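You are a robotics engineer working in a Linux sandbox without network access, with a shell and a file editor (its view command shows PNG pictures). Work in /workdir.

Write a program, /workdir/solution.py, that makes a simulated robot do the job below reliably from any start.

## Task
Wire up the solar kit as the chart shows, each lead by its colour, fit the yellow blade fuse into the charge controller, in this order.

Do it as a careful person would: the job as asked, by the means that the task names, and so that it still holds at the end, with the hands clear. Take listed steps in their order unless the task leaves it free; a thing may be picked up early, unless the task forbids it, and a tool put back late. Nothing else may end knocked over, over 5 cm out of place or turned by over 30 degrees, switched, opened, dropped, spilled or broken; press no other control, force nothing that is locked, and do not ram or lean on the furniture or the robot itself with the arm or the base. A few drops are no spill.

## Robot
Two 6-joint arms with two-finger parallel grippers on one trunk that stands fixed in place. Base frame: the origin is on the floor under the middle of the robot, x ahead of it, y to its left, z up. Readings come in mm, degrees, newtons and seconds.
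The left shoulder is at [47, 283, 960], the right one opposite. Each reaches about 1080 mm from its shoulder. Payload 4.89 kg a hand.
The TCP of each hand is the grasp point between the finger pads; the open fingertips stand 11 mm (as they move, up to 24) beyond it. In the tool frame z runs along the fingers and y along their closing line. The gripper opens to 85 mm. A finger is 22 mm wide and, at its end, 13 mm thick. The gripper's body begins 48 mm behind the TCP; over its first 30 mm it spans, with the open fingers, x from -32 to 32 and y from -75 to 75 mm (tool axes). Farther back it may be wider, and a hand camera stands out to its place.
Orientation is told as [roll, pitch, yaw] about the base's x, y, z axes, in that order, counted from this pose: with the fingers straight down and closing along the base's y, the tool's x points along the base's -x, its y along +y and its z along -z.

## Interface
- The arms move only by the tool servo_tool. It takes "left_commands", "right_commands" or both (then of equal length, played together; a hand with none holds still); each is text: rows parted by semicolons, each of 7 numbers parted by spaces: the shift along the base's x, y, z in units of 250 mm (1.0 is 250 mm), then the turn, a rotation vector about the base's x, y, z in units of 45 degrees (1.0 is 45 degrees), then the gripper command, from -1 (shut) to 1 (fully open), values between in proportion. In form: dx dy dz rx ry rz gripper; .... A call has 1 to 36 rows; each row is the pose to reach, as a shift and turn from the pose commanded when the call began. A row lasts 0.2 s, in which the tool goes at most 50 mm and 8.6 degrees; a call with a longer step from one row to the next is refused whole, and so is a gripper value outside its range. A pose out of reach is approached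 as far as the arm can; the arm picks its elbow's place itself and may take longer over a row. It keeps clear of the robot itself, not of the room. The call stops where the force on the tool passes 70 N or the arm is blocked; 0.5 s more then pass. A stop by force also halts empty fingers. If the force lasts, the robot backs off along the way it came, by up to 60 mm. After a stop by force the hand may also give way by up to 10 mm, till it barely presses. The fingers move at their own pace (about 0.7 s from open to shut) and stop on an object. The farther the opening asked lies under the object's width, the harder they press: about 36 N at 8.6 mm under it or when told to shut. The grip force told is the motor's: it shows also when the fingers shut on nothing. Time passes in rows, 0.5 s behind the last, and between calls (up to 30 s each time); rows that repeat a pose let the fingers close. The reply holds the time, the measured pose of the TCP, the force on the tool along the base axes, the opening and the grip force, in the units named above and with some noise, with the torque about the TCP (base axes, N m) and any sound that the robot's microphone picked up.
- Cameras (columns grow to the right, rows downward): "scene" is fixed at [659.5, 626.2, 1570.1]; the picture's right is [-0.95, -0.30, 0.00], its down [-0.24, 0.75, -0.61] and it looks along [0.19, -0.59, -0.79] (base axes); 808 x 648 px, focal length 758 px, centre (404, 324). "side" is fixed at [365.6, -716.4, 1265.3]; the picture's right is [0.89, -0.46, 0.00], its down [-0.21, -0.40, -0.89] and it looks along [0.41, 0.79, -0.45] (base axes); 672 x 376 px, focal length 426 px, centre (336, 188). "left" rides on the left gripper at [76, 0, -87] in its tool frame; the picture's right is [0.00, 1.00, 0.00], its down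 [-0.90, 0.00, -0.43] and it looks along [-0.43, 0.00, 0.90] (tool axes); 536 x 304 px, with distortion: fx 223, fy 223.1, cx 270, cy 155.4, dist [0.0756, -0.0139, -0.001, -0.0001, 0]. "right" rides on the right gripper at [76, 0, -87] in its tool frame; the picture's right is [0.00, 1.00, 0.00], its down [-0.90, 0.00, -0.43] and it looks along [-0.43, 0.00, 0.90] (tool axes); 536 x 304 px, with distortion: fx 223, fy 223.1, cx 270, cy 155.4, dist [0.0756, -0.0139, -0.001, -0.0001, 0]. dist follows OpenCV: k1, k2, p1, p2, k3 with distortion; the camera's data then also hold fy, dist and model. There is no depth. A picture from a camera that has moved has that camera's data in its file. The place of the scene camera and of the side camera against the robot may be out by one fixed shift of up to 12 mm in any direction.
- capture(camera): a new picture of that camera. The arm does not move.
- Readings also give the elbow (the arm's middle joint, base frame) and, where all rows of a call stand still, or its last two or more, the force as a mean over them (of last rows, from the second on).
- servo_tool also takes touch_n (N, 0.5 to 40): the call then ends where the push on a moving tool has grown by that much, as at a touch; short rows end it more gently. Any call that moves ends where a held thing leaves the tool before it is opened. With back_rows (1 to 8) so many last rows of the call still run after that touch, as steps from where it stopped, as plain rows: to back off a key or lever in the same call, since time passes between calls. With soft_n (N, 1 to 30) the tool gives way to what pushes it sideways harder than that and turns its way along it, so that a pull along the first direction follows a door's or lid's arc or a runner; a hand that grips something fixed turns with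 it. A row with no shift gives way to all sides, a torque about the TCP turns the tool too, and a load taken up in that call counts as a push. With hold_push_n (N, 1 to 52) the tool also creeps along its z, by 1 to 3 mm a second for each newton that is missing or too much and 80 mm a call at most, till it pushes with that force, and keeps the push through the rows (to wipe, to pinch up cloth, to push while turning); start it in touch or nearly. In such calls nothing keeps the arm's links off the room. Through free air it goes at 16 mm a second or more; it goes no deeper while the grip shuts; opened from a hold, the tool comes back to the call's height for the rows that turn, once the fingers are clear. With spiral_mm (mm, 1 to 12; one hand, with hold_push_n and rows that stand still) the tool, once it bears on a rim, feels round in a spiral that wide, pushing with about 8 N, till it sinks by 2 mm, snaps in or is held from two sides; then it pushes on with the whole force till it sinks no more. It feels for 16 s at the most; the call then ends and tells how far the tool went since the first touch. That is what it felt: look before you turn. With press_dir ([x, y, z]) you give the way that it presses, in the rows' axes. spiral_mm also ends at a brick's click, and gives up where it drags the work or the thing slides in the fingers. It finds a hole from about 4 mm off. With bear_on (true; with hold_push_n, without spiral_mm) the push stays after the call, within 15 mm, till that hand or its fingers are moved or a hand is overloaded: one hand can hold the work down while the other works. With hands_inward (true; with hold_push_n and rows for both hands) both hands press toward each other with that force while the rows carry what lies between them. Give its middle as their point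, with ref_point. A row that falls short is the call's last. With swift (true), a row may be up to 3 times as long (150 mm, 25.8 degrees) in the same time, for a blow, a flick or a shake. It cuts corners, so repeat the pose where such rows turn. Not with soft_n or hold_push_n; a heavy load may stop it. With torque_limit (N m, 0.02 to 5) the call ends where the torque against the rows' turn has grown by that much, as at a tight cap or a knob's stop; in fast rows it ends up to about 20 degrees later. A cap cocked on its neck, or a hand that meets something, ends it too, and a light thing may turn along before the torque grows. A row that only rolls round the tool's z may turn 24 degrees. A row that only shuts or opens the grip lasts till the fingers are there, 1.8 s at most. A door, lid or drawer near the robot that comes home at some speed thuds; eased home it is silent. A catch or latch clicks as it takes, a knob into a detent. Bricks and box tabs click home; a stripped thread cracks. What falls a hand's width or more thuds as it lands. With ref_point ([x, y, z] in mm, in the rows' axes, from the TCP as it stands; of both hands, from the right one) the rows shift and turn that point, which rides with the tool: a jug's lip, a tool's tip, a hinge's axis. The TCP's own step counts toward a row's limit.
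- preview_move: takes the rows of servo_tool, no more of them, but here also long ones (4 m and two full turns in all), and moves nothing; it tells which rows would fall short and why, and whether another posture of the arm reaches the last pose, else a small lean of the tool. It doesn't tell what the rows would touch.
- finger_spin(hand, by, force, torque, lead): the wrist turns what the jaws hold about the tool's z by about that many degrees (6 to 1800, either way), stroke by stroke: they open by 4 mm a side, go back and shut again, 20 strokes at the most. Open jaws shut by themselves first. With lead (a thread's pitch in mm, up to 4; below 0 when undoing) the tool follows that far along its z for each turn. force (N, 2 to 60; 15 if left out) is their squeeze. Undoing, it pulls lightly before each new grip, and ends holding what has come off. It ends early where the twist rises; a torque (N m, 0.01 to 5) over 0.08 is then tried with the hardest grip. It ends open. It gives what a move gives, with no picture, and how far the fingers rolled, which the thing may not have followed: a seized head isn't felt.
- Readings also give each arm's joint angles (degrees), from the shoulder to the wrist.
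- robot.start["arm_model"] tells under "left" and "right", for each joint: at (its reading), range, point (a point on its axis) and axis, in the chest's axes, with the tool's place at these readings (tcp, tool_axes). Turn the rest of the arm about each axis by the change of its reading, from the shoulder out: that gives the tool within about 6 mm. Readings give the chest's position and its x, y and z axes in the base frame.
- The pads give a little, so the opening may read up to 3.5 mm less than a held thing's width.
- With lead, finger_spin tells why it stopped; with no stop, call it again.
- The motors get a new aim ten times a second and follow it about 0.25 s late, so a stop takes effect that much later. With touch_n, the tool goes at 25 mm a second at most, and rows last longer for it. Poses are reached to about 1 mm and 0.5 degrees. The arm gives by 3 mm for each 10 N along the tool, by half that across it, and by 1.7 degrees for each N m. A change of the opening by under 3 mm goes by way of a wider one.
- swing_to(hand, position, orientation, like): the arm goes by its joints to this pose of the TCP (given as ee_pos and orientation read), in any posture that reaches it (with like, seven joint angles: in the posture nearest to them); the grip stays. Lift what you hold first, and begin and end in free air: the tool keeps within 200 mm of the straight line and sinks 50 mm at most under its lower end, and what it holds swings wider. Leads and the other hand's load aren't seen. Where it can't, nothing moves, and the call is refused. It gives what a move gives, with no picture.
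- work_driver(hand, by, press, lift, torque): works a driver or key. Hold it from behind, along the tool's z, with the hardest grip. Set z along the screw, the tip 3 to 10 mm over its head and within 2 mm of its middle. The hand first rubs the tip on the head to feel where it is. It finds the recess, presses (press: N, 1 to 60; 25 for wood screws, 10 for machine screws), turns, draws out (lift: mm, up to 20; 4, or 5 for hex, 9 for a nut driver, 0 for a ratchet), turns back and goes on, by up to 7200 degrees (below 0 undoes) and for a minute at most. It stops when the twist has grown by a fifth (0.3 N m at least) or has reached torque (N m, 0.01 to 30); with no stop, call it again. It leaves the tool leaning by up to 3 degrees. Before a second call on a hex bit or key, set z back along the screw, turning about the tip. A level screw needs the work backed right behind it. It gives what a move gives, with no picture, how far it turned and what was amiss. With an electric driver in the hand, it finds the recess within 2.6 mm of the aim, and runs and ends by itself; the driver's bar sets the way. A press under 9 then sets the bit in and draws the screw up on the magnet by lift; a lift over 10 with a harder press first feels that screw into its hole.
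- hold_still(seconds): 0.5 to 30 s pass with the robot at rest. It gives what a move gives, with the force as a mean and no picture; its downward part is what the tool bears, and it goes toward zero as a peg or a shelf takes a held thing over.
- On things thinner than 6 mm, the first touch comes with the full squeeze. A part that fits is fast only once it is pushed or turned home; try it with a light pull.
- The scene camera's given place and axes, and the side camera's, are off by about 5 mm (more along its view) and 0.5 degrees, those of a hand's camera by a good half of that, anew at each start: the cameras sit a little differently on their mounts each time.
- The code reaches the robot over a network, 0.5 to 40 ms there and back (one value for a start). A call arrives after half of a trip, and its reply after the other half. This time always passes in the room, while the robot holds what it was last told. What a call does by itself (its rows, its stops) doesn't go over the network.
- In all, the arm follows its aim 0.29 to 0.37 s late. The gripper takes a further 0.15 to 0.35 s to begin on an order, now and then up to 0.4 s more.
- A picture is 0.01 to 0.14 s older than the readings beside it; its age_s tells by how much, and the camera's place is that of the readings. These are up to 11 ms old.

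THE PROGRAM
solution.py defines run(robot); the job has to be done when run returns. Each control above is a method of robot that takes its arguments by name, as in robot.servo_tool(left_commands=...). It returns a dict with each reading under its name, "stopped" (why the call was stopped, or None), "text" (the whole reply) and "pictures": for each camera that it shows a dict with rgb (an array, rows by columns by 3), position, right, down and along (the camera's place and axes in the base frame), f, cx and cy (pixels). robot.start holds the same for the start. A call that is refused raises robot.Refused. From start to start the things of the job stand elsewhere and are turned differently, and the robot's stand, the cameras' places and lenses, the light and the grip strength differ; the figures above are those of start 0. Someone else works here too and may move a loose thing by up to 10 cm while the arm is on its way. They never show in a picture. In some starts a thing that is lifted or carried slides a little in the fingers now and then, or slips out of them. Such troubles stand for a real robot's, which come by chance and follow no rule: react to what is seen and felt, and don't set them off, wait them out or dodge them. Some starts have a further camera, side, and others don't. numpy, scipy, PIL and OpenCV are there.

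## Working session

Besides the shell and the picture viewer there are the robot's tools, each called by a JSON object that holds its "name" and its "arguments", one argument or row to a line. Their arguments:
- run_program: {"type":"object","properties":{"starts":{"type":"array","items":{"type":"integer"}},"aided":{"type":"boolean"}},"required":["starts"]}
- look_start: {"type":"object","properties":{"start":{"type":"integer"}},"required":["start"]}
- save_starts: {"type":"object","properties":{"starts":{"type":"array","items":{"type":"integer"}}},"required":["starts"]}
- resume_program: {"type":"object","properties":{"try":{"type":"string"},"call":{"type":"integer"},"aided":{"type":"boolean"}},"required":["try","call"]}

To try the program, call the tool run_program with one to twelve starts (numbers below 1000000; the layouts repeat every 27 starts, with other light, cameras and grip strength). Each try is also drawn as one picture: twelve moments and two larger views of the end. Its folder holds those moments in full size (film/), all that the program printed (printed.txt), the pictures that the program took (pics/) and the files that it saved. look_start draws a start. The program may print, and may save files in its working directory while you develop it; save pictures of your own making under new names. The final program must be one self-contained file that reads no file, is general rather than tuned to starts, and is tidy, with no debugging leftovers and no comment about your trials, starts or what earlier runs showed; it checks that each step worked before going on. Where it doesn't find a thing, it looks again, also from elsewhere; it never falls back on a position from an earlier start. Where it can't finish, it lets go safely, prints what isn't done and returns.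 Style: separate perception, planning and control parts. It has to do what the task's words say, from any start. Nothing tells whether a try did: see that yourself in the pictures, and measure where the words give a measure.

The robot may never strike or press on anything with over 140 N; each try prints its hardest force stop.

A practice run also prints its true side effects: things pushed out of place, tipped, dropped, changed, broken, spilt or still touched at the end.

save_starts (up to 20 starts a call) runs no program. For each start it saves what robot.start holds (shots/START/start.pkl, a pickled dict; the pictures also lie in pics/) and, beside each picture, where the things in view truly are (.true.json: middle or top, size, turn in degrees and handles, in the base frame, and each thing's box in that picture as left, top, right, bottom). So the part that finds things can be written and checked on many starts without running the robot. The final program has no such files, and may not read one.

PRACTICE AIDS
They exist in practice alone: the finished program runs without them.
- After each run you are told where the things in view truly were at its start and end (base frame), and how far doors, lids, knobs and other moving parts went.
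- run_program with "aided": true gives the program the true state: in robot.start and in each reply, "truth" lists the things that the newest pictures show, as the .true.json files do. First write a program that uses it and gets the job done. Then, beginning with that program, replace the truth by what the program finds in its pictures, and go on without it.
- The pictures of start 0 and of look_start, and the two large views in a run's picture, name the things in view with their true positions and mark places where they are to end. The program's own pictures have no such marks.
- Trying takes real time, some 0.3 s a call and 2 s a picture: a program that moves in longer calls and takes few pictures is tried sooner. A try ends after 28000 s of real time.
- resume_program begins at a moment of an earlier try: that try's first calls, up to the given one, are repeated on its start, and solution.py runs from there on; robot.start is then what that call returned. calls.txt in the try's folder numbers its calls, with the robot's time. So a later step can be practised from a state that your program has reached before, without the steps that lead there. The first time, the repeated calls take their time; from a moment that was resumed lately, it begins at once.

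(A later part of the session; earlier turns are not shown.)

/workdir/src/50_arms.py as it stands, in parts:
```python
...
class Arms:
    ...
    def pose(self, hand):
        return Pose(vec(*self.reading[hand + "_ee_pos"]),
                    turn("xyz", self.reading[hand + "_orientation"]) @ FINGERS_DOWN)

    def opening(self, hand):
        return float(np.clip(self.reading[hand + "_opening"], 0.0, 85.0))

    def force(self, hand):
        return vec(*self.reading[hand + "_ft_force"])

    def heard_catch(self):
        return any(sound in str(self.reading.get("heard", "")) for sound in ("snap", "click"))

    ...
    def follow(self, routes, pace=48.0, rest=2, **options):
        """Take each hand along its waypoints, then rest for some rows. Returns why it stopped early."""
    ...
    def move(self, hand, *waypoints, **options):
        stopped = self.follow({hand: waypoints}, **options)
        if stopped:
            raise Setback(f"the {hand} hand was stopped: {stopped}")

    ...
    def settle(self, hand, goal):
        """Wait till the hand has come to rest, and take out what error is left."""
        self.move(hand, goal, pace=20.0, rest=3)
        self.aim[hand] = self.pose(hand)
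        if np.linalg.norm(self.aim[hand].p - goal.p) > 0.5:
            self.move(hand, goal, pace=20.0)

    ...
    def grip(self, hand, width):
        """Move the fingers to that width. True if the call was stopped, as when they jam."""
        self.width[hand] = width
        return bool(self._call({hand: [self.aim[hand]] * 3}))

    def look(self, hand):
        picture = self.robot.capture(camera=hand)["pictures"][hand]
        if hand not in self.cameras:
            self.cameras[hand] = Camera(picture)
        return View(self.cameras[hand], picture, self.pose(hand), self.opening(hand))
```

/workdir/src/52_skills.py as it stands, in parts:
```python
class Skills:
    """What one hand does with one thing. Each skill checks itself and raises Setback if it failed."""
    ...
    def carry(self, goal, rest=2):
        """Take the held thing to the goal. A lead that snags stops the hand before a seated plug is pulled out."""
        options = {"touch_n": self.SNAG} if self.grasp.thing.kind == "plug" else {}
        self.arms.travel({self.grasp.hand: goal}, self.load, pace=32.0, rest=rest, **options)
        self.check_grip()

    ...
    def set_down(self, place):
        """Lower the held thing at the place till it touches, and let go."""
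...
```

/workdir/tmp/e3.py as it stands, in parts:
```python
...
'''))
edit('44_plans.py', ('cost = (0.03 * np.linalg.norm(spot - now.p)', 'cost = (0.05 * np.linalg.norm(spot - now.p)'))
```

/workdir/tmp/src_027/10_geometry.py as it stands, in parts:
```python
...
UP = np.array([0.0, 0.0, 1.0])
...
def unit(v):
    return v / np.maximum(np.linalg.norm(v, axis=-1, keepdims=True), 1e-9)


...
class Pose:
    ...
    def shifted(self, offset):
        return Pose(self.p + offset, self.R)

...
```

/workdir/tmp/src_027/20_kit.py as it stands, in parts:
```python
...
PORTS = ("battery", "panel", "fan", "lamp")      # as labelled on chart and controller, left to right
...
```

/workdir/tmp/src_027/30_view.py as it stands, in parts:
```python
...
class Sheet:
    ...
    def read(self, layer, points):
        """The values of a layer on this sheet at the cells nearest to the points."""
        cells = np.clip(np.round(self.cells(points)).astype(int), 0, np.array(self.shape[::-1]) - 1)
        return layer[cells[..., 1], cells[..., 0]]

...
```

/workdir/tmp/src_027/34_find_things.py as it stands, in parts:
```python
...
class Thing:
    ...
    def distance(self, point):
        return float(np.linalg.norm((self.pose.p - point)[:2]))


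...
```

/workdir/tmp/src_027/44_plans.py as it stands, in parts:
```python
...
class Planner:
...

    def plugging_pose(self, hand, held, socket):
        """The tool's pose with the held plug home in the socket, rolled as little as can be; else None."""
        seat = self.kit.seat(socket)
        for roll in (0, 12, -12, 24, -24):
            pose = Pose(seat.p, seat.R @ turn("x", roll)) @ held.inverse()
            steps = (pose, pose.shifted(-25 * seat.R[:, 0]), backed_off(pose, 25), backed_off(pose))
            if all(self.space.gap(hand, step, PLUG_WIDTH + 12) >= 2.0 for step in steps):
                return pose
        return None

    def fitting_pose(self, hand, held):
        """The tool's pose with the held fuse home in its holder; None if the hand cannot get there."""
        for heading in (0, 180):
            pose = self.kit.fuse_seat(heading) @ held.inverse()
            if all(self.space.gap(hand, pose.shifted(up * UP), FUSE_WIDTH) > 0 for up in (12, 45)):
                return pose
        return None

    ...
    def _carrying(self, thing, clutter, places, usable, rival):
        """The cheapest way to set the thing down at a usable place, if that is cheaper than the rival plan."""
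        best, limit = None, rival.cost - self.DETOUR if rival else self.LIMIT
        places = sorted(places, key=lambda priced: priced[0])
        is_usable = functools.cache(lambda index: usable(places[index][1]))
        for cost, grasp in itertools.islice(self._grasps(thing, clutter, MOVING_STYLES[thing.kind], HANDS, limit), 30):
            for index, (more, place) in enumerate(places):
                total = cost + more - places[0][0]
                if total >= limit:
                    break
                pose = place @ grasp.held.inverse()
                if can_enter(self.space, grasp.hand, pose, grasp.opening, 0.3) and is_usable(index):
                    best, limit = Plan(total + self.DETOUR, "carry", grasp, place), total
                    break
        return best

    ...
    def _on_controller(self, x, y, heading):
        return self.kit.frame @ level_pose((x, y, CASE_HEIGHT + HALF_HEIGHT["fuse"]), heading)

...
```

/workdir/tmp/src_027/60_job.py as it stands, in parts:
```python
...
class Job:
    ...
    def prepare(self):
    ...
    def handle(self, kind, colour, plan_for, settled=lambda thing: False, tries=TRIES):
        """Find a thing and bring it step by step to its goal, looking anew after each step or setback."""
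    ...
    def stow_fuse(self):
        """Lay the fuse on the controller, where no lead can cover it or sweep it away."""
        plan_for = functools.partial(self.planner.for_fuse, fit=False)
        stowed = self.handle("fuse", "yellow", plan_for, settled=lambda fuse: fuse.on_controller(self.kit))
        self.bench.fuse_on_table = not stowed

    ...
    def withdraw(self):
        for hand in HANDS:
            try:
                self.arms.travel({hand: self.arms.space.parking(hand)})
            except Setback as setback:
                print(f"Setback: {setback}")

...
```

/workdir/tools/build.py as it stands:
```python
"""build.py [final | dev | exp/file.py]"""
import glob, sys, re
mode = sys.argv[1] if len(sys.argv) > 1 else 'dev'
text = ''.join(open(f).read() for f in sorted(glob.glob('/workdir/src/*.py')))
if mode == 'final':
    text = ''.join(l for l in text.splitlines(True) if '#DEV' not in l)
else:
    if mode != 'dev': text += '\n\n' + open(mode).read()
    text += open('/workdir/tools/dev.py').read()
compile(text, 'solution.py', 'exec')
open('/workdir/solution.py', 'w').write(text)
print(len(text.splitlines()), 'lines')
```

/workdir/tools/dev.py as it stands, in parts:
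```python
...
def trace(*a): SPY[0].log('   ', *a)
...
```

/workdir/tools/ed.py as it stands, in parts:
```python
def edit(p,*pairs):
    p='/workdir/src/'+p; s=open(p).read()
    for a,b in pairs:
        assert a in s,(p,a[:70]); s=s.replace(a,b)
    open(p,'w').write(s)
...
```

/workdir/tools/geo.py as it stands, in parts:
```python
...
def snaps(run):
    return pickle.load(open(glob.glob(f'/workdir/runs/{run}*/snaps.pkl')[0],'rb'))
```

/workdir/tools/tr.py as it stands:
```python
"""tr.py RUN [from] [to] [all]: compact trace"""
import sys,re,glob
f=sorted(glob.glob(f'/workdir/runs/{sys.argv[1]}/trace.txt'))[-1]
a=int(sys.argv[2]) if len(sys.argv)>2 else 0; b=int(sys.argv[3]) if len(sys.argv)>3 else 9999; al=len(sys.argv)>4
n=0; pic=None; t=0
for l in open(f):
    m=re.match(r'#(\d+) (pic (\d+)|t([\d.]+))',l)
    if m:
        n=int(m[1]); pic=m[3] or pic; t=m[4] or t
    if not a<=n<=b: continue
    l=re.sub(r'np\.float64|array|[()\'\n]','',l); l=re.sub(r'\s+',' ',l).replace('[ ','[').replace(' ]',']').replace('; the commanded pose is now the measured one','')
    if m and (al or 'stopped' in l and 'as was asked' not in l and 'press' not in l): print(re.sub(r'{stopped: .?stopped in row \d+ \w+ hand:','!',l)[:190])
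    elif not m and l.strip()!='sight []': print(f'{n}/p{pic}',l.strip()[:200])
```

```bash
cd /workdir && cat tools/dev.py | sed -n 1,34p; cat > tmp/e.py <<'E'
exec(open('/workdir/tools/ed.py').read())
edit('44_plans.py',
("""        places = sorted(places, key=lambda priced: priced[0])
        is_usable""","""        least = min((cost for cost, _ in places), default=0.0)
        places = sorted(((cost - least + self.RETRY * self._failures_at(thing, place), place) for cost, place in places),
                        key=lambda priced: priced[0])
        is_usable"""),
("total = cost + more - places[0][0]","total = cost + more"),
("""    def plugging_pose(self""","""    def _failures_at(self, thing, place):
        return sum(grasp.thing.name == thing.name and grasp.thing.distance(place.p) < 20 for grasp in self.failed)

    def plugging_pose(self"""))
E
python3 tmp/e.py
cat > exp/proud.py <<'E'
def seen(skills, hand, word, near):
    skills.arms.look(hand)
    T = [t for t in SPY[0].snaps[-1]['truth'] or [] if word in t['name']]
    return min(T, key=lambda t: np.linalg.norm(np.array(t['centre']) - near)) if T else None

MODE = [0]
def stepped(self, home, ready, mouth, force, rocks):
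    arms, hand, d = self.arms, self.grasp.hand, unit(home.p - ready.p)
    def log(tag):
        t = seen(self, hand, 'plug', mouth)
        trace('EXP', tag, 'hand %.1f' % ((arms.pose(hand).p - home.p) @ d), 'F %.1f' % (arms.force(hand) @ d), t and t['centre'], arms.reading.get('heard'))
    def to(x):
        arms.follow({hand: [home.shifted(x * d)]}, pace=2.0, rest=2)
    arms.settle(hand, ready); log('mode %d ready' % MODE[0])
    x = -7.0
    while x < 5:
        to(x); log('in %.1f' % x)
        if arms.heard_catch(): break
        x += 0.7
    if MODE[0] == 0:
        for _ in range(4):
            x += 0.7; to(x); log('more %.1f' % x)
        for _ in range(14):
            x -= 0.7; to(x); log('out %.1f' % x)
            if 'pop' in str(arms.reading.get('heard')): break
        to(3.0); log('back in')
    if MODE[0] >= 2:
        for _ in range(3 * MODE[0] - 2):
            x -= 0.7; to(x); log('out %.1f' % x)
    arms.grip(hand, self.grasp.opening); log('released')
    if MODE[0] >= 1:
        arms.grip(hand, 0.0); to(3.0); log('pushed again')
    MODE[0] += 1
    return True

def cycle(self):
    arms, hand = self.arms, self.grasp.hand
    home = self.planner.fitting_pose(hand, self.held)
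    def log(tag):
        want = (arms.pose(hand) @ self.held).p; t = seen(self, hand, 'blade', want)
        trace('EXP', tag, hand, 'o %.1f' % arms.opening(hand), t and (np.array(t['centre']) - want, t.get('yaw'), t.get('tilt')))
    log('lifted')
    self.carry(home.shifted(45 * UP), rest=0)
    arms.settle(hand, home.shifted(20 * UP)); log('ready')
    arms.move(hand, home.shifted(45 * UP))
    self.set_down(self.planner._on_controller(30, 58 if MODE[0] % 2 else -58, 40)); MODE[0] += 1

def run(robot):
    job = Job(robot); job.prepare(); job.stow_fuse()
    Skills.fit_fuse = cycle
    for _ in range(6):
        job.handle('fuse', 'yellow', functools.partial(job.planner.for_fuse, fit=True), tries=2)
    MODE[0] = 0; Skills._insert = stepped
    for port in PORTS:
        job.handle('plug', job.wiring[port], functools.partial(job.planner.for_second_plug, socket=('controller', port)), tries=3)
    job.withdraw()
E
python3 tools/build.py exp/proud.py
```

```text
# ---- development hooks (never part of the final file) ----
import pickle, resource, time, traceback
np.set_printoptions(precision=1, suppress=True, linewidth=200)
class Spy:
    def __init__(s, robot):
        s.r = robot; s.start = robot.start; s.Refused = robot.Refused; s.last = robot.start; s.snaps = []; s.n = 0
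        s.f = open('trace.txt', 'w'); s.truth = {}; s.see(robot.start)
    def see(s, r):
        got = {}
        for t in r.get('truth') or []: got.setdefault(t['name'], []).append(t)
        s.truth.update(got)
    def where(s):
        return '>'.join(f.name for f in traceback.extract_stack()[:-2] if f.filename == __file__ and not f.name.startswith('<') and f.name not in ('run', '_run', '_call', 'follow', 'look', 'wire', 'handle', 'connect', 'prepare', 'work_at', 'hold'))[-50:]
    def log(s, *a): print(*a, file=s.f, flush=True)
    def servo_tool(s, **kw):
        s.n += 1; r = s.last = s.r.servo_tool(**kw); s.see(r)
        ex = {k: v for k, v in r.items() if not k.startswith(('left_', 'right_', 'chest')) and k not in ('pictures', 'text', 'arm_model', 'truth', 'clock') and 'joints allow' not in k and v}
        for h in HANDS:
            if h + '_commands' in kw:
                s.log('#%d t%.1f' % (s.n, r['clock']), s.where(), h[0].upper(), r[h + '_ee_pos'], [round(v) for v in r[h + '_orientation']], 'F', r[h + '_ft_force'], 'o', r[h + '_opening'], 'g%.0f' % r[h + '_grasp_force'], ex or '')
        return r
    def capture(s, camera):
        s.n += 1; r = s.r.capture(camera=camera); s.see(r)
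        pic = dict(r['pictures'][camera]); pic.update(name=s.where(), cam=camera, truth=r.get('truth'), n=s.n)
        pic['state'] = {k: v for k, v in s.last.items() if k not in ('pictures', 'text', 'arm_model', 'truth')}
        if JOB and getattr(JOB[0], 'kit', None) is not None: pic['kit'] = (JOB[0].kit.frame.p, JOB[0].kit.frame.R, dict(JOB[0].kit.sockets), dict(JOB[0].kit.seated), JOB[0].kit.table_front)
        if JOB and camera in JOB[0].arms.cameras: c = JOB[0].arms.cameras[camera]; pic['mount'] = (c.mount.p, c.mount.R); pic['tint'] = c.table_tint
        s.snaps.append(pic); s.log('#%d pic %d' % (s.n, len(s.snaps) - 1), camera, pic['name'])
        return r
    def save(s): pickle.dump([dict(p, rgb=cv2.imencode('.png', p['rgb'])[1].tobytes()) for p in s.snaps], open('snaps.pkl', 'wb'))
JOB = []; SPY = []
def trace(*a): SPY[0].log('   ', *a)
2588 lines
```

{"name": "run_program", "arguments": {
  "starts": [3008,3005],
  "aided": true
}}

```text
start 3008: the program ran to its end; ended at 823 s after 473 calls; force stops 0; side effects: none; picture: runs/030_start3008/film.png
truly, at the start (base frame, mm): yellow kit lead middle [610.0, -265.0, 743.0]; yellow barrel plug middle [656.0, -110.0, 747.0], turned 15.0 degrees; yellow barrel plug middle [696.0, -128.0, 747.0], turned 12.0 degrees; red kit lead middle [740.0, -215.0, 743.0]; red barrel plug middle [723.0, -51.0, 747.0], turned 105.0 degrees; red barrel plug middle [764.0, -65.0, 747.0], turned 49.0 degrees; white kit lead middle [626.0, 317.0, 743.0]; white barrel plug middle [637.0, 155.0, 747.0], turned 109.0 degrees; white barrel plug middle [680.0, 164.0, 747.0], turned 96.0 degrees; blue kit lead middle [777.0, 328.0, 743.0]; blue barrel plug middle [800.0, 168.0, 747.0], turned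 123.0 degrees; blue barrel plug middle [843.0, 180.0, 747.0], turned 103.0 degrees; yellow blade fuse middle [732.0, 33.0, 744.0], turned -68.0 degrees; charge controller middle [941.0, 50.0, 779.0], turned -90.0 degrees; fuse rest middle [661.0, 41.0, 748.0], turned -95.0 degrees
truly, at the end (base frame, mm): yellow kit lead middle [655.0, -5.0, 753.0]; yellow barrel plug middle [865.0, 75.0, 775.0], turned 37.0 degrees; yellow barrel plug middle [726.0, -141.0, 747.0], turned 87.0 degrees; red kit lead middle [716.0, 13.0, 754.0]; red barrel plug middle [866.0, 125.0, 775.0], turned -80.0 degrees; red barrel plug middle [866.0, -88.0, 747.0], turned 50.0 degrees; white kit lead middle [651.0, 84.0, 754.0]; white barrel plug middle [865.0, -25.0, 775.0], turned -33.0 degrees; white barrel plug middle [701.0, 161.0, 747.0], turned 97.0 degrees; blue kit lead middle [710.0, 133.0, 752.0]; blue barrel plug middle [866.0, 25.0, 775.0], turned 95.0 degrees; blue barrel plug middle [860.0, 179.0, 747.0], turned 141.0 degrees; yellow blade fuse middle [913.0, 111.0, 810.0], turned -51.0 degrees; charge controller middle [941.0, 50.0, 779.0], turned -90.0 degrees
Setback: there is no clear way for the hand
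Setback: there is no clear way for the hand
Setback: the fingers met something above the yellow fuse
real 1342 s, cpu 92 s, 420 MB, 167 pics

start 3005: the program ran to its end; ended at 913 s after 496 calls; force stops 0; side effects: none; picture: runs/030_start3005/film.png
truly, at the start (base frame, mm): yellow kit lead middle [727.0, -319.0, 743.0]; yellow barrel plug middle [666.0, -169.0, 747.0], turned 105.0 degrees; yellow barrel plug middle [708.0, -158.0, 747.0], turned 90.0 degrees; red kit lead middle [869.0, -214.0, 776.0]; red barrel plug middle [804.0, -88.0, 747.0], turned 176.0 degrees; red barrel plug middle [841.0, -64.0, 747.0], turned 125.0 degrees; white kit lead middle [573.0, 298.0, 737.0]; white barrel plug middle [623.0, 143.0, 747.0], turned -137.0 degrees; white barrel plug middle [662.0, 163.0, 747.0], turned -164.0 degrees; blue kit lead middle [700.0, 259.0, 743.0]; blue barrel plug middle [768.0, 111.0, 747.0], turned 139.0 degrees; blue barrel plug middle [805.0, 135.0, 747.0], turned 119.0 degrees; yellow blade fuse middle [625.0, 25.0, 744.0], turned 70.0 degrees; charge controller middle [941.0, 0.0, 779.0], turned -90.0 degrees; fuse rest middle [720.0, 6.0, 748.0], turned -109.0 degrees
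truly, at the end (base frame, mm): yellow kit lead middle [678.0, -107.0, 751.0]; yellow barrel plug middle [866.0, 25.0, 775.0], turned 43.0 degrees; yellow barrel plug middle [708.0, -157.0, 747.0], turned 102.0 degrees; red kit lead middle [782.0, -90.0, 754.0]; red barrel plug middle [866.0, 75.0, 774.0], turned -5.0 degrees; red barrel plug middle [845.0, -61.0, 748.0], turned 112.0 degrees; white kit lead middle [662.0, 33.0, 752.0]; white barrel plug middle [668.0, 39.0, 747.0], turned -76.0 degrees; white barrel plug middle [866.0, -75.0, 775.0], turned 86.0 degrees; blue kit lead middle [704.0, 33.0, 754.0]; blue barrel plug middle [866.0, -25.0, 775.0], turned -70.0 degrees; blue barrel plug middle [855.0, 127.0, 747.0], turned -86.0 degrees; yellow blade fuse middle [913.0, -56.0, 810.0], turned -49.0 degrees; charge controller middle [941.0, 0.0, 779.0], turned -90.0 degrees
Setback: there is no clear way for the hand
real 1440 s, cpu 98 s, 407 MB, 170 pics
```

```bash
cd /workdir; cp tmp/final_028.py solution.py; for s in 3008 3005; do echo == $s; python3 tools/tr.py 030_start$s 0 9999 | grep "EXP\|SETBACK\|plan \|touch short" | sed 's/EXP //; s/^[0-9]*\///' | cut -c1-150; done
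```

```text
== 3008
p24 plan yellow fuse [727.3 31.7 744.2] carry, fuse, 13, left, 0, 0, 15, 0, 0, 14, 1.2, [909.7, 108. , 809.9], 40, None, None
p27 plan yellow fuse [909.7 108. 809.9] fit, fuse, 4, left, 180, 0, -55, 0, -4, 12, 0.8, None, None, None
p29 lifted left o 28.7 [3.5, 2.5, 0.2], -50.0, 90
p30 ready left o 28.7 [-0.1, -0.4, -5.], 90.0, 0
p35 plan yellow fuse [910.9 -8.7 809.9] fit, fuse, 4, right, 180, 0, -55, 0, -4, 12, 0.8, None, None, None
p37 lifted right o 29.2 [2.6, 2.6, 0.6], -49.0, 90
p38 ready right o 28.9 [-0.4, 0.2, -3.7], 90.0, 1
p38 SETBACK there is no clear way for the hand
p38 SETBACK in recovery there is no clear way for the hand
p40 plan yellow fuse [961.4 33.3 809.9] carry, fuse, 19, left, 270, 0, 25, 0, -1, 12, 5.6, [909.7, 108. , 809.9], 40, None, None
p42 plan yellow fuse [907.8 111.4 809.9] fit, fuse, 4, left, 180, 0, -55, 0, -4, 12, 0.8, None, None, None
p44 lifted left o 29.1 [3.1, 2.4, 0.3], -50.0, 90
p45 ready left o 29.1 [-0.3, 0.2, -4.5], 90.0, 0
p49 plan yellow fuse [910.5 107.3 809.9] fit, fuse, 4, left, 180, 0, -55, 0, -4, 12, 0.8, None, None, None
p51 lifted left o 28.7 [3.5, 2.7, -0.2], -50.0, 90
p52 ready left o 28.7 [-0.7, -0.2, -4.1], 90.0, 1
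p55 plan yellow fuse [911.8 -8.3 809.9] carry, fuse, 18, right, 0, 0, 30, 0, 0, 14, 1.2, [909.7, 108. , 809.9], 40, None, None
p56 touch short 7.0
p56 SETBACK the fingers met something above the yellow fuse
p57 plan yellow fuse [928.2 -34.8 809.9] carry, fuse, 18, right, 0, 0, 30, 0, 0, 14, 1.2, [909.7, 108. , 809.9], 40, None, None
p59 plan yellow fuse [909.7 106.3 809.9] fit, fuse, 4, left, 180, 0, -55, 0, -4, 12, 0.8, None, None, None
p61 lifted left o 28.7 [3.9, 3.3, 0.3], -51.0, 90
p62 ready left o 28.7 [-1.2, 0.3, -4.5], 90.0, 1
p63 plan red plug [722.6 -50.9 746.7] fit, plug, 0, right, 0, 0, 25, 0, -2, 14, 1.5, None, controller, battery, None
p65 mode 0 ready hand -18.9 F 0.5 [847.0, 126.0, 775.0] None
p66 in -7.0 hand -6.3 F -5.5 [859.0, 125.0, 775.0] None
p67 in -6.3 hand -6.0 F -5.4 [859.0, 125.0, 775.0] None
p68 in -5.6 hand -5.7 F -6.0 [860.0, 125.0, 775.0] None
p69 in -4.9 hand -5.0 F -6.7 [860.0, 125.0, 775.0] None
p70 in -4.2 hand -5.0 F -6.4 [860.0, 125.0, 775.0] None
p71 in -3.5 hand -4.5 F -7.7 [861.0, 125.0, 775.0] None
p72 in -2.8 hand -4.2 F -8.4 [861.0, 125.0, 775.0] None
p73 in -2.1 hand -4.0 F -9.6 [861.0, 125.0, 775.0] None
p74 in -1.4 hand -2.3 F -7.2 [863.0, 125.0, 775.0] None
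p75 in -0.7 hand -1.5 F -7.6 [864.0, 125.0, 775.0] None
p76 in 0.0 hand -1.1 F -7.7 [865.0, 125.0, 775.0] snap
p77 more 0.7 hand 0.1 F -8.5 [865.0, 125.0, 775.0] None
p78 more 1.4 hand 0.4 F -9.3 [866.0, 125.0, 775.0] None
p79 more 2.1 hand 0.4 F -13.3 [866.0, 125.0, 775.0] None
p80 more 2.8 hand 0.4 F -13.3 [866.0, 125.0, 775.0] None
p81 out 2.1 hand 0.4 F -10.0 [866.0, 125.0, 775.0] None
p82 out 1.4 hand 0.4 F -9.2 [866.0, 125.0, 775.0] None
p83 out 0.7 hand 0.4 F -6.5 [866.0, 125.0, 775.0] None
p84 out 0.0 hand 0.3 F -2.2 [866.0, 125.0, 775.0] None
p85 out -0.7 hand 0.3 F 0.4 [866.0, 125.0, 775.0] None
p86 out -1.4 hand 0.3 F 0.6 [866.0, 125.0, 775.0] None
p87 out -2.1 hand 0.2 F 3.3 [866.0, 125.0, 775.0] None
p88 out -2.8 hand 0.2 F 3.9 [866.0, 125.0, 775.0] None
p89 out -3.5 hand 0.2 F 3.5 [866.0, 125.0, 775.0] None
p90 out -4.2 hand 0.2 F 6.7 [866.0, 125.0, 775.0] None
p91 out -4.9 hand -0.7 F 7.5 [865.0, 125.0, 775.0] None
p92 out -5.6 hand -0.7 F 8.0 [865.0, 125.0, 775.0] None
p93 out -6.3 hand -1.6 F 7.5 [864.0, 125.0, 775.0] None
p94 out -7.0 hand -2.6 F 9.2 [863.0, 125.0, 775.0] None
p95 back in hand 0.4 F -12.8 [866.0, 125.0, 775.0] None
p96 released hand 0.3 F -0.2 [866.0, 125.0, 775.0] None
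p97 plan yellow plug [656.5 -109.7 746.7] fit, plug, 1, right, 0, 0, 25, 0, -2, 14, 1.5, None, controller, panel, None
p99 mode 1 ready hand -19.7 F 0.1 [846.0, 75.0, 775.0] None
p100 in -7.0 hand -8.1 F -1.3 [857.0, 75.0, 775.0] None
p101 in -6.3 hand -7.1 F -1.8 [858.0, 75.0, 775.0] None
p102 in -5.6 hand -6.1 F -4.4 [859.0, 75.0, 775.0] None
p103 in -4.9 hand -6.1 F -4.1 [859.0, 75.0, 775.0] None
p104 in -4.2 hand -5.1 F -5.3 [860.0, 75.0, 775.0] None
p105 in -3.5 hand -5.1 F -4.1 [860.0, 75.0, 775.0] None
p106 in -2.8 hand -4.6 F -6.9 [860.0, 75.0, 775.0] None
p107 in -2.1 hand -4.5 F -6.9 [861.0, 75.0, 775.0] None
p108 in -1.4 hand -3.8 F -10.3 [861.0, 75.0, 775.0] None
p109 in -0.7 hand -3.8 F -9.0 [861.0, 75.0, 775.0] None
p110 in 0.0 hand -3.5 F -9.4 [862.0, 75.0, 775.0] None
p111 in 0.7 hand -1.3 F -7.2 [864.0, 75.0, 775.0] None
p112 in 1.4 hand -1.3 F -7.5 [864.0, 75.0, 775.0] None
p113 in 2.1 hand -0.0 F -7.9 [865.0, 75.0, 775.0] snap
p114 released hand -0.0 F 0.1 [865.0, 75.0, 775.0] None
p115 pushed again hand -0.1 F -7.1 [865.0, 75.0, 775.0] None
p116 plan blue plug [800.2 167.9 746.7] fit, plug, 0, left, 0, 0, 25, 0, -2, 14, 1.5, None, controller, fan, None
p118 mode 2 ready hand -19.1 F -0.5 [846.0, 26.0, 775.0] None
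p119 in -7.0 hand -7.9 F -1.7 [858.0, 25.0, 774.0] None
p120 in -6.3 hand -7.1 F -3.6 [858.0, 25.0, 774.0] None
p121 in -5.6 hand -6.7 F -3.7 [859.0, 25.0, 774.0] None
p122 in -4.9 hand -6.7 F -4.5 [859.0, 25.0, 774.0] None
p123 in -4.2 hand -5.8 F -4.8 [860.0, 25.0, 774.0] None
p124 in -3.5 hand -5.3 F -5.7 [860.0, 25.0, 774.0] None
p125 in -2.8 hand -5.1 F -6.9 [860.0, 25.0, 774.0] None
p126 in -2.1 hand -4.5 F -7.9 [861.0, 25.0, 774.0] None
p127 in -1.4 hand -4.1 F -9.3 [861.0, 25.0, 774.0] None
p128 in -0.7 hand -4.1 F -10.0 [861.0, 25.0, 774.0] None
p129 in 0.0 hand -3.8 F -9.7 [862.0, 25.0, 774.0] None
p130 in 0.7 hand -1.4 F -7.5 [864.0, 25.0, 774.0] None
p131 in 1.4 hand -1.4 F -7.7 [864.0, 25.0, 774.0] None
p132 in 2.1 hand -0.7 F -7.7 [865.0, 25.0, 774.0] snap
p133 out 1.4 hand -0.8 F -5.9 [865.0, 25.0, 774.0] None
p134 out 0.7 hand -0.8 F -5.7 [865.0, 25.0, 774.0] None
p135 out 0.0 hand -0.8 F -1.9 [865.0, 25.0, 774.0] None
p136 out -0.7 hand -0.8 F -0.9 [865.0, 25.0, 774.0] None
p137 released hand -0.7 F -0.1 [865.0, 25.0, 774.0] None
p138 pushed again hand 0.1 F -10.0 [866.0, 25.0, 775.0] None
p139 plan white plug [635.8 154.8 746.7] fit, plug, 6, left, 0, 0, 25, 0, -2, 14, 4.6, None, controller, lamp, None
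p141 mode 3 ready hand -19.0 F -0.3 [846.0, -25.0, 775.0] None
p142 in -7.0 hand -7.9 F 0.1 [857.0, -25.0, 776.0] None
p143 in -6.3 hand -7.3 F -2.4 [857.0, -25.0, 776.0] None
p144 in -5.6 hand -6.5 F -3.6 [858.0, -25.0, 776.0] None
p145 in -4.9 hand -6.3 F -3.0 [858.0, -25.0, 776.0] None
p146 in -4.2 hand -5.2 F -5.5 [859.0, -25.0, 776.0] None
p147 in -3.5 hand -4.7 F -4.9 [860.0, -25.0, 776.0] None
p148 in -2.8 hand -4.7 F -4.0 [860.0, -25.0, 776.0] None
p149 in -2.1 hand -4.3 F -7.0 [860.0, -25.0, 776.0] None
p150 in -1.4 hand -4.2 F -5.5 [860.0, -25.0, 776.0] None
p151 in -0.7 hand -3.5 F -7.0 [861.0, -25.0, 776.0] None
p152 in 0.0 hand -3.1 F -9.2 [861.0, -25.0, 776.0] None
p153 in 0.7 hand -3.1 F -9.7 [861.0, -25.0, 776.0] None
p154 in 1.4 hand -1.2 F -8.0 [863.0, -25.0, 776.0] None
p155 in 2.1 hand -0.6 F -7.4 [864.0, -25.0, 776.0] None
p156 in 2.8 hand -0.5 F -8.8 [864.0, -25.0, 776.0] None
p157 in 3.5 hand 0.6 F -7.8 [865.0, -25.0, 776.0] snap
p158 out 2.8 hand 0.6 F -6.7 [865.0, -25.0, 775.0] None
p159 out 2.1 hand 0.5 F -1.3 [865.0, -25.0, 775.0] None
p160 out 1.4 hand 0.5 F -0.9 [865.0, -25.0, 775.0] None
p161 out 0.7 hand 0.5 F 0.3 [865.0, -25.0, 775.0] None
p162 out 0.0 hand 0.4 F 2.7 [865.0, -25.0, 775.0] None
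p163 out -0.7 hand 0.4 F 2.5 [865.0, -25.0, 775.0] None
p164 out -1.4 hand 0.3 F 6.8 [865.0, -25.0, 775.0] None
p165 released hand 0.3 F -0.1 [865.0, -25.0, 775.0] None
p166 pushed again hand 0.4 F -4.2 [865.0, -25.0, 775.0] None
== 3005
p24 plan yellow fuse [630.5 23.1 744.3] carry, fuse, 14, right, 0, 0, 15, 0, 0, 14, 1.2, [909.8, -58.1, 810.], 40, None, None
p27 plan yellow fuse [913.1 -58.1 810.] fit, fuse, 4, right, 180, 0, -55, 0, -4, 12, 0.8, None, None, None
p29 lifted right o 28.9 [3. , 3. , 1.2], -49.0, 90
p30 ready right o 28.9 [-0.3, 0.2, -4.4], 90.0, 1
p35 plan yellow fuse [912.7 -60.4 810.] fit, fuse, 4, right, 180, 0, -55, 0, -4, 12, 0.8, None, None, None
p37 lifted right o 29.0 [3. , 2.2, -0.], -50.0, 90
p38 ready right o 29.0 [0.2, -0.2, -3.5], 90.0, 0
p42 plan yellow fuse [911.1 56.4 810.] fit, fuse, 4, left, 180, 0, -55, 0, -4, 12, 0.8, None, None, None
p44 lifted left o 29.2 [3.7, 2.9, -0.5], -48.0, 90
p45 ready left o 29.0 [0.1, -0.2, -4.6], 90.0, 0
p45 SETBACK there is no clear way for the hand
p46 plan yellow fuse [911.6 57. 810.] carry, fuse, 18, left, 0, 0, 30, 0, 0, 14, 1.2, [909.8, -58.1, 810.], -40, None, None
p48 plan yellow fuse [911.8 -57.1 810.] fit, fuse, 4, right, 180, 0, -55, 0, -4, 12, 0.8, None, None, None
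p50 lifted right o 28.7 [3.2, -1.7, -0.4], -131.0, 90
p51 ready right o 28.7 [-0.1, -0. , -3.3], 90.0, 0
p56 plan yellow fuse [911. -59.2 810.] fit, fuse, 4, right, 180, 0, -55, 0, -4, 12, 0.8, None, None, None
p58 lifted right o 28.7 [3.2, 2.6, 0.3], -48.0, 90
p59 ready right o 28.7 [0.1, -0.4, -4.], 90.0, 0
p63 plan yellow fuse [911.1 56.3 810.] carry, fuse, 18, left, 0, 0, 30, 0, 0, 14, 1.2, [909.8, -58.1, 810.], -40, None, None
p65 plan yellow fuse [911.8 -56.6 810.] fit, fuse, 4, right, 180, 0, -55, 0, -4, 12, 0.8, None, None, None
p67 lifted right o 29.4 [3.6, -3. , 0.6], -133.0, 90
p68 ready right o 29.4 [0.1, 0.1, -5.2], 90.0, 1
p69 plan red plug [805.1 -87.5 746.8] fit, plug, 5, right, 0, -12, 15, 0, -2, 14, 1.5, None, controller, battery, None
p71 mode 0 ready hand -19.1 F -0.8 [847.0, 75.0, 775.0] None
p72 in -7.0 hand -7.4 F -2.9 [858.0, 75.0, 774.0] None
p73 in -6.3 hand -7.3 F -2.9 [859.0, 75.0, 774.0] None
p74 in -5.6 hand -6.8 F -4.8 [859.0, 75.0, 774.0] None
p75 in -4.9 hand -6.3 F -3.8 [860.0, 75.0, 774.0] None
p76 in -4.2 hand -6.0 F -6.5 [860.0, 75.0, 774.0] None
p77 in -3.5 hand -5.8 F -5.9 [860.0, 75.0, 774.0] None
p78 in -2.8 hand -5.0 F -7.8 [861.0, 75.0, 774.0] None
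p79 in -2.1 hand -4.6 F -8.6 [861.0, 75.0, 774.0] None
p80 in -1.4 hand -3.9 F -9.6 [862.0, 75.0, 774.0] None
p81 in -0.7 hand -3.9 F -9.3 [862.0, 75.0, 774.0] None
p82 in 0.0 hand -2.4 F -8.4 [863.0, 75.0, 774.0] None
p83 in 0.7 hand -1.8 F -6.9 [864.0, 75.0, 774.0] None
p84 in 1.4 hand -1.1 F -7.9 [865.0, 75.0, 774.0] snap
p85 more 2.1 hand -0.4 F -9.7 [866.0, 75.0, 774.0] None
p86 more 2.8 hand -0.3 F -10.1 [866.0, 75.0, 774.0] None
p87 more 3.5 hand -0.2 F -11.8 [866.0, 75.0, 774.0] None
p88 more 4.2 hand -0.1 F -15.4 [866.0, 75.0, 774.0] None
p89 out 3.5 hand -0.1 F -12.9 [866.0, 75.0, 774.0] None
p90 out 2.8 hand -0.2 F -9.5 [866.0, 75.0, 774.0] None
p91 out 2.1 hand -0.2 F -8.8 [866.0, 75.0, 774.0] None
p92 out 1.4 hand -0.3 F -7.0 [866.0, 75.0, 774.0] None
p93 out 0.7 hand -0.4 F -3.0 [866.0, 75.0, 774.0] None
p94 out 0.0 hand -0.4 F -3.4 [866.0, 75.0, 774.0] None
p95 out -0.7 hand -0.5 F -1.2 [866.0, 75.0, 774.0] None
p96 out -1.4 hand -0.5 F 4.1 [865.0, 75.0, 774.0] None
p97 out -2.1 hand -0.6 F 3.6 [865.0, 75.0, 774.0] None
p98 out -2.8 hand -0.6 F 6.3 [865.0, 75.0, 774.0] None
p99 out -3.5 hand -0.6 F 5.4 [865.0, 75.0, 774.0] None
p100 out -4.2 hand -0.8 F 8.5 [865.0, 75.0, 774.0] None
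p101 out -4.9 hand -1.8 F 8.0 [864.0, 75.0, 774.0] None
p102 out -5.6 hand -2.5 F 6.7 [864.0, 75.0, 774.0] None
p103 back in hand -0.2 F -11.6 [866.0, 75.0, 774.0] None
p104 released hand -0.2 F -0.1 [866.0, 75.0, 774.0] None
p105 plan yellow plug [666.4 -168.7 746.8] fit, plug, 0, right, 0, 0, 25, 0, -2, 14, 1.5, None, controller, panel, None
p107 mode 1 ready hand -19.1 F -0.3 [847.0, 24.0, 775.0] None
p108 in -7.0 hand -7.3 F -3.4 [858.0, 24.0, 775.0] None
p109 in -6.3 hand -6.3 F -3.5 [859.0, 25.0, 775.0] None
p110 in -5.6 hand -5.6 F -4.2 [860.0, 25.0, 775.0] None
p111 in -4.9 hand -5.6 F -4.8 [860.0, 25.0, 775.0] None
p112 in -4.2 hand -5.2 F -6.6 [860.0, 25.0, 775.0] None
p113 in -3.5 hand -5.1 F -7.5 [860.0, 25.0, 775.0] None
p114 in -2.8 hand -4.5 F -8.5 [861.0, 25.0, 775.0] None
p115 in -2.1 hand -4.1 F -9.7 [861.0, 25.0, 775.0] None
p116 in -1.4 hand -4.0 F -8.8 [861.0, 25.0, 775.0] None
p117 in -0.7 hand -2.4 F -8.0 [863.0, 25.0, 775.0] None
p118 in 0.0 hand -2.4 F -8.6 [863.0, 25.0, 775.0] None
p119 in 0.7 hand -2.0 F -7.4 [864.0, 25.0, 775.0] None
p120 in 1.4 hand -0.7 F -7.5 [865.0, 25.0, 775.0] snap
p121 released hand -0.7 F 0.1 [865.0, 25.0, 775.0] None
p122 pushed again hand 0.4 F -8.4 [866.0, 25.0, 775.0] None
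p123 plan blue plug [768.2 112.2 746.8] fit, plug, 0, left, 0, 0, 25, 0, -2, 14, 1.5, None, controller, fan, None
p125 mode 2 ready hand -19.0 F 0.2 [847.0, -25.0, 776.0] None
p126 in -7.0 hand -7.8 F -2.2 [858.0, -25.0, 775.0] None
p127 in -6.3 hand -7.5 F -3.3 [858.0, -25.0, 775.0] None
p128 in -5.6 hand -6.2 F -4.2 [859.0, -25.0, 775.0] None
p129 in -4.9 hand -6.2 F -4.4 [859.0, -25.0, 775.0] None
p130 in -4.2 hand -5.7 F -6.8 [860.0, -25.0, 775.0] None
p131 in -3.5 hand -5.5 F -5.6 [860.0, -25.0, 775.0] None
p132 in -2.8 hand -4.8 F -7.7 [861.0, -25.0, 775.0] None
p133 in -2.1 hand -4.8 F -8.6 [861.0, -25.0, 775.0] None
p134 in -1.4 hand -4.4 F -9.2 [861.0, -25.0, 775.0] None
p135 in -0.7 hand -4.2 F -9.9 [861.0, -25.0, 775.0] None
p136 in 0.0 hand -2.3 F -7.9 [863.0, -25.0, 775.0] None
p137 in 0.7 hand -1.9 F -8.2 [864.0, -25.0, 775.0] None
p138 in 1.4 hand -1.1 F -7.3 [865.0, -25.0, 775.0] snap
p139 out 0.7 hand -1.1 F -6.4 [865.0, -25.0, 775.0] None
p140 out 0.0 hand -1.1 F -4.1 [865.0, -25.0, 775.0] None
p141 out -0.7 hand -1.1 F -2.9 [865.0, -25.0, 775.0] None
p142 out -1.4 hand -1.2 F 0.0 [865.0, -25.0, 775.0] None
p143 released hand -1.2 F -0.1 [865.0, -25.0, 775.0] None
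p144 pushed again hand -0.0 F -10.6 [866.0, -25.0, 775.0] None
p145 plan white plug [662. 163. 746.8] fit, plug, 0, left, 0, 0, 25, 0, -2, 14, 1.5, None, controller, lamp, None
p147 mode 3 ready hand -18.2 F 0.8 [848.0, -75.0, 776.0] None
p148 in -7.0 hand -7.7 F -2.5 [858.0, -75.0, 775.0] None
p149 in -6.3 hand -7.7 F -2.6 [858.0, -75.0, 775.0] None
p150 in -5.6 hand -6.9 F -4.5 [859.0, -75.0, 775.0] None
p151 in -4.9 hand -6.2 F -4.7 [860.0, -75.0, 775.0] None
p152 in -4.2 hand -5.8 F -5.0 [860.0, -75.0, 775.0] None
p153 in -3.5 hand -5.6 F -6.9 [860.0, -75.0, 775.0] None
p154 in -2.8 hand -4.9 F -7.1 [861.0, -75.0, 775.0] None
p155 in -2.1 hand -4.4 F -8.1 [861.0, -75.0, 775.0] None
p156 in -1.4 hand -4.4 F -9.6 [861.0, -75.0, 775.0] None
p157 in -0.7 hand -2.7 F -8.5 [863.0, -75.0, 775.0] None
p158 in 0.0 hand -2.7 F -7.7 [863.0, -75.0, 775.0] None
p159 in 0.7 hand -2.3 F -8.1 [863.0, -75.0, 775.0] None
p160 in 1.4 hand -1.4 F -8.7 [864.0, -75.0, 775.0] snap
p161 out 0.7 hand -1.4 F -7.6 [864.0, -75.0, 775.0] None
p162 out 0.0 hand -1.4 F -7.3 [864.0, -75.0, 775.0] None
p163 out -0.7 hand -1.5 F -3.5 [864.0, -75.0, 775.0] None
p164 out -1.4 hand -1.5 F -0.8 [864.0, -75.0, 775.0] None
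p165 out -2.1 hand -1.5 F -0.6 [864.0, -75.0, 775.0] None
p166 out -2.8 hand -1.6 F 3.6 [864.0, -75.0, 775.0] None
p167 out -3.5 hand -1.7 F 7.4 [864.0, -75.0, 775.0] None
p168 released hand -1.7 F 0.5 [864.0, -75.0, 775.0] None
p169 pushed again hand -0.0 F -8.5 [866.0, -75.0, 775.0] None
```

```bash
cd /workdir; ls; wc -l src/*; diff <(cat tmp/final_028.py) solution.py && echo same
```

```text
exp
pics
runs
shots
solution.py
src
start0
tmp
tools
    19 src/00_head.py
   102 src/10_geometry.py
   144 src/20_kit.py
   182 src/30_view.py
   206 src/32_find_kit.py
   215 src/34_find_things.py
   158 src/36_close_up.py
   189 src/40_space.py
   134 src/42_grasps.py
   301 src/44_plans.py
    47 src/46_sequence.py
   146 src/50_arms.py
   204 src/52_skills.py
   438 src/60_job.py
  2485 total
same
```

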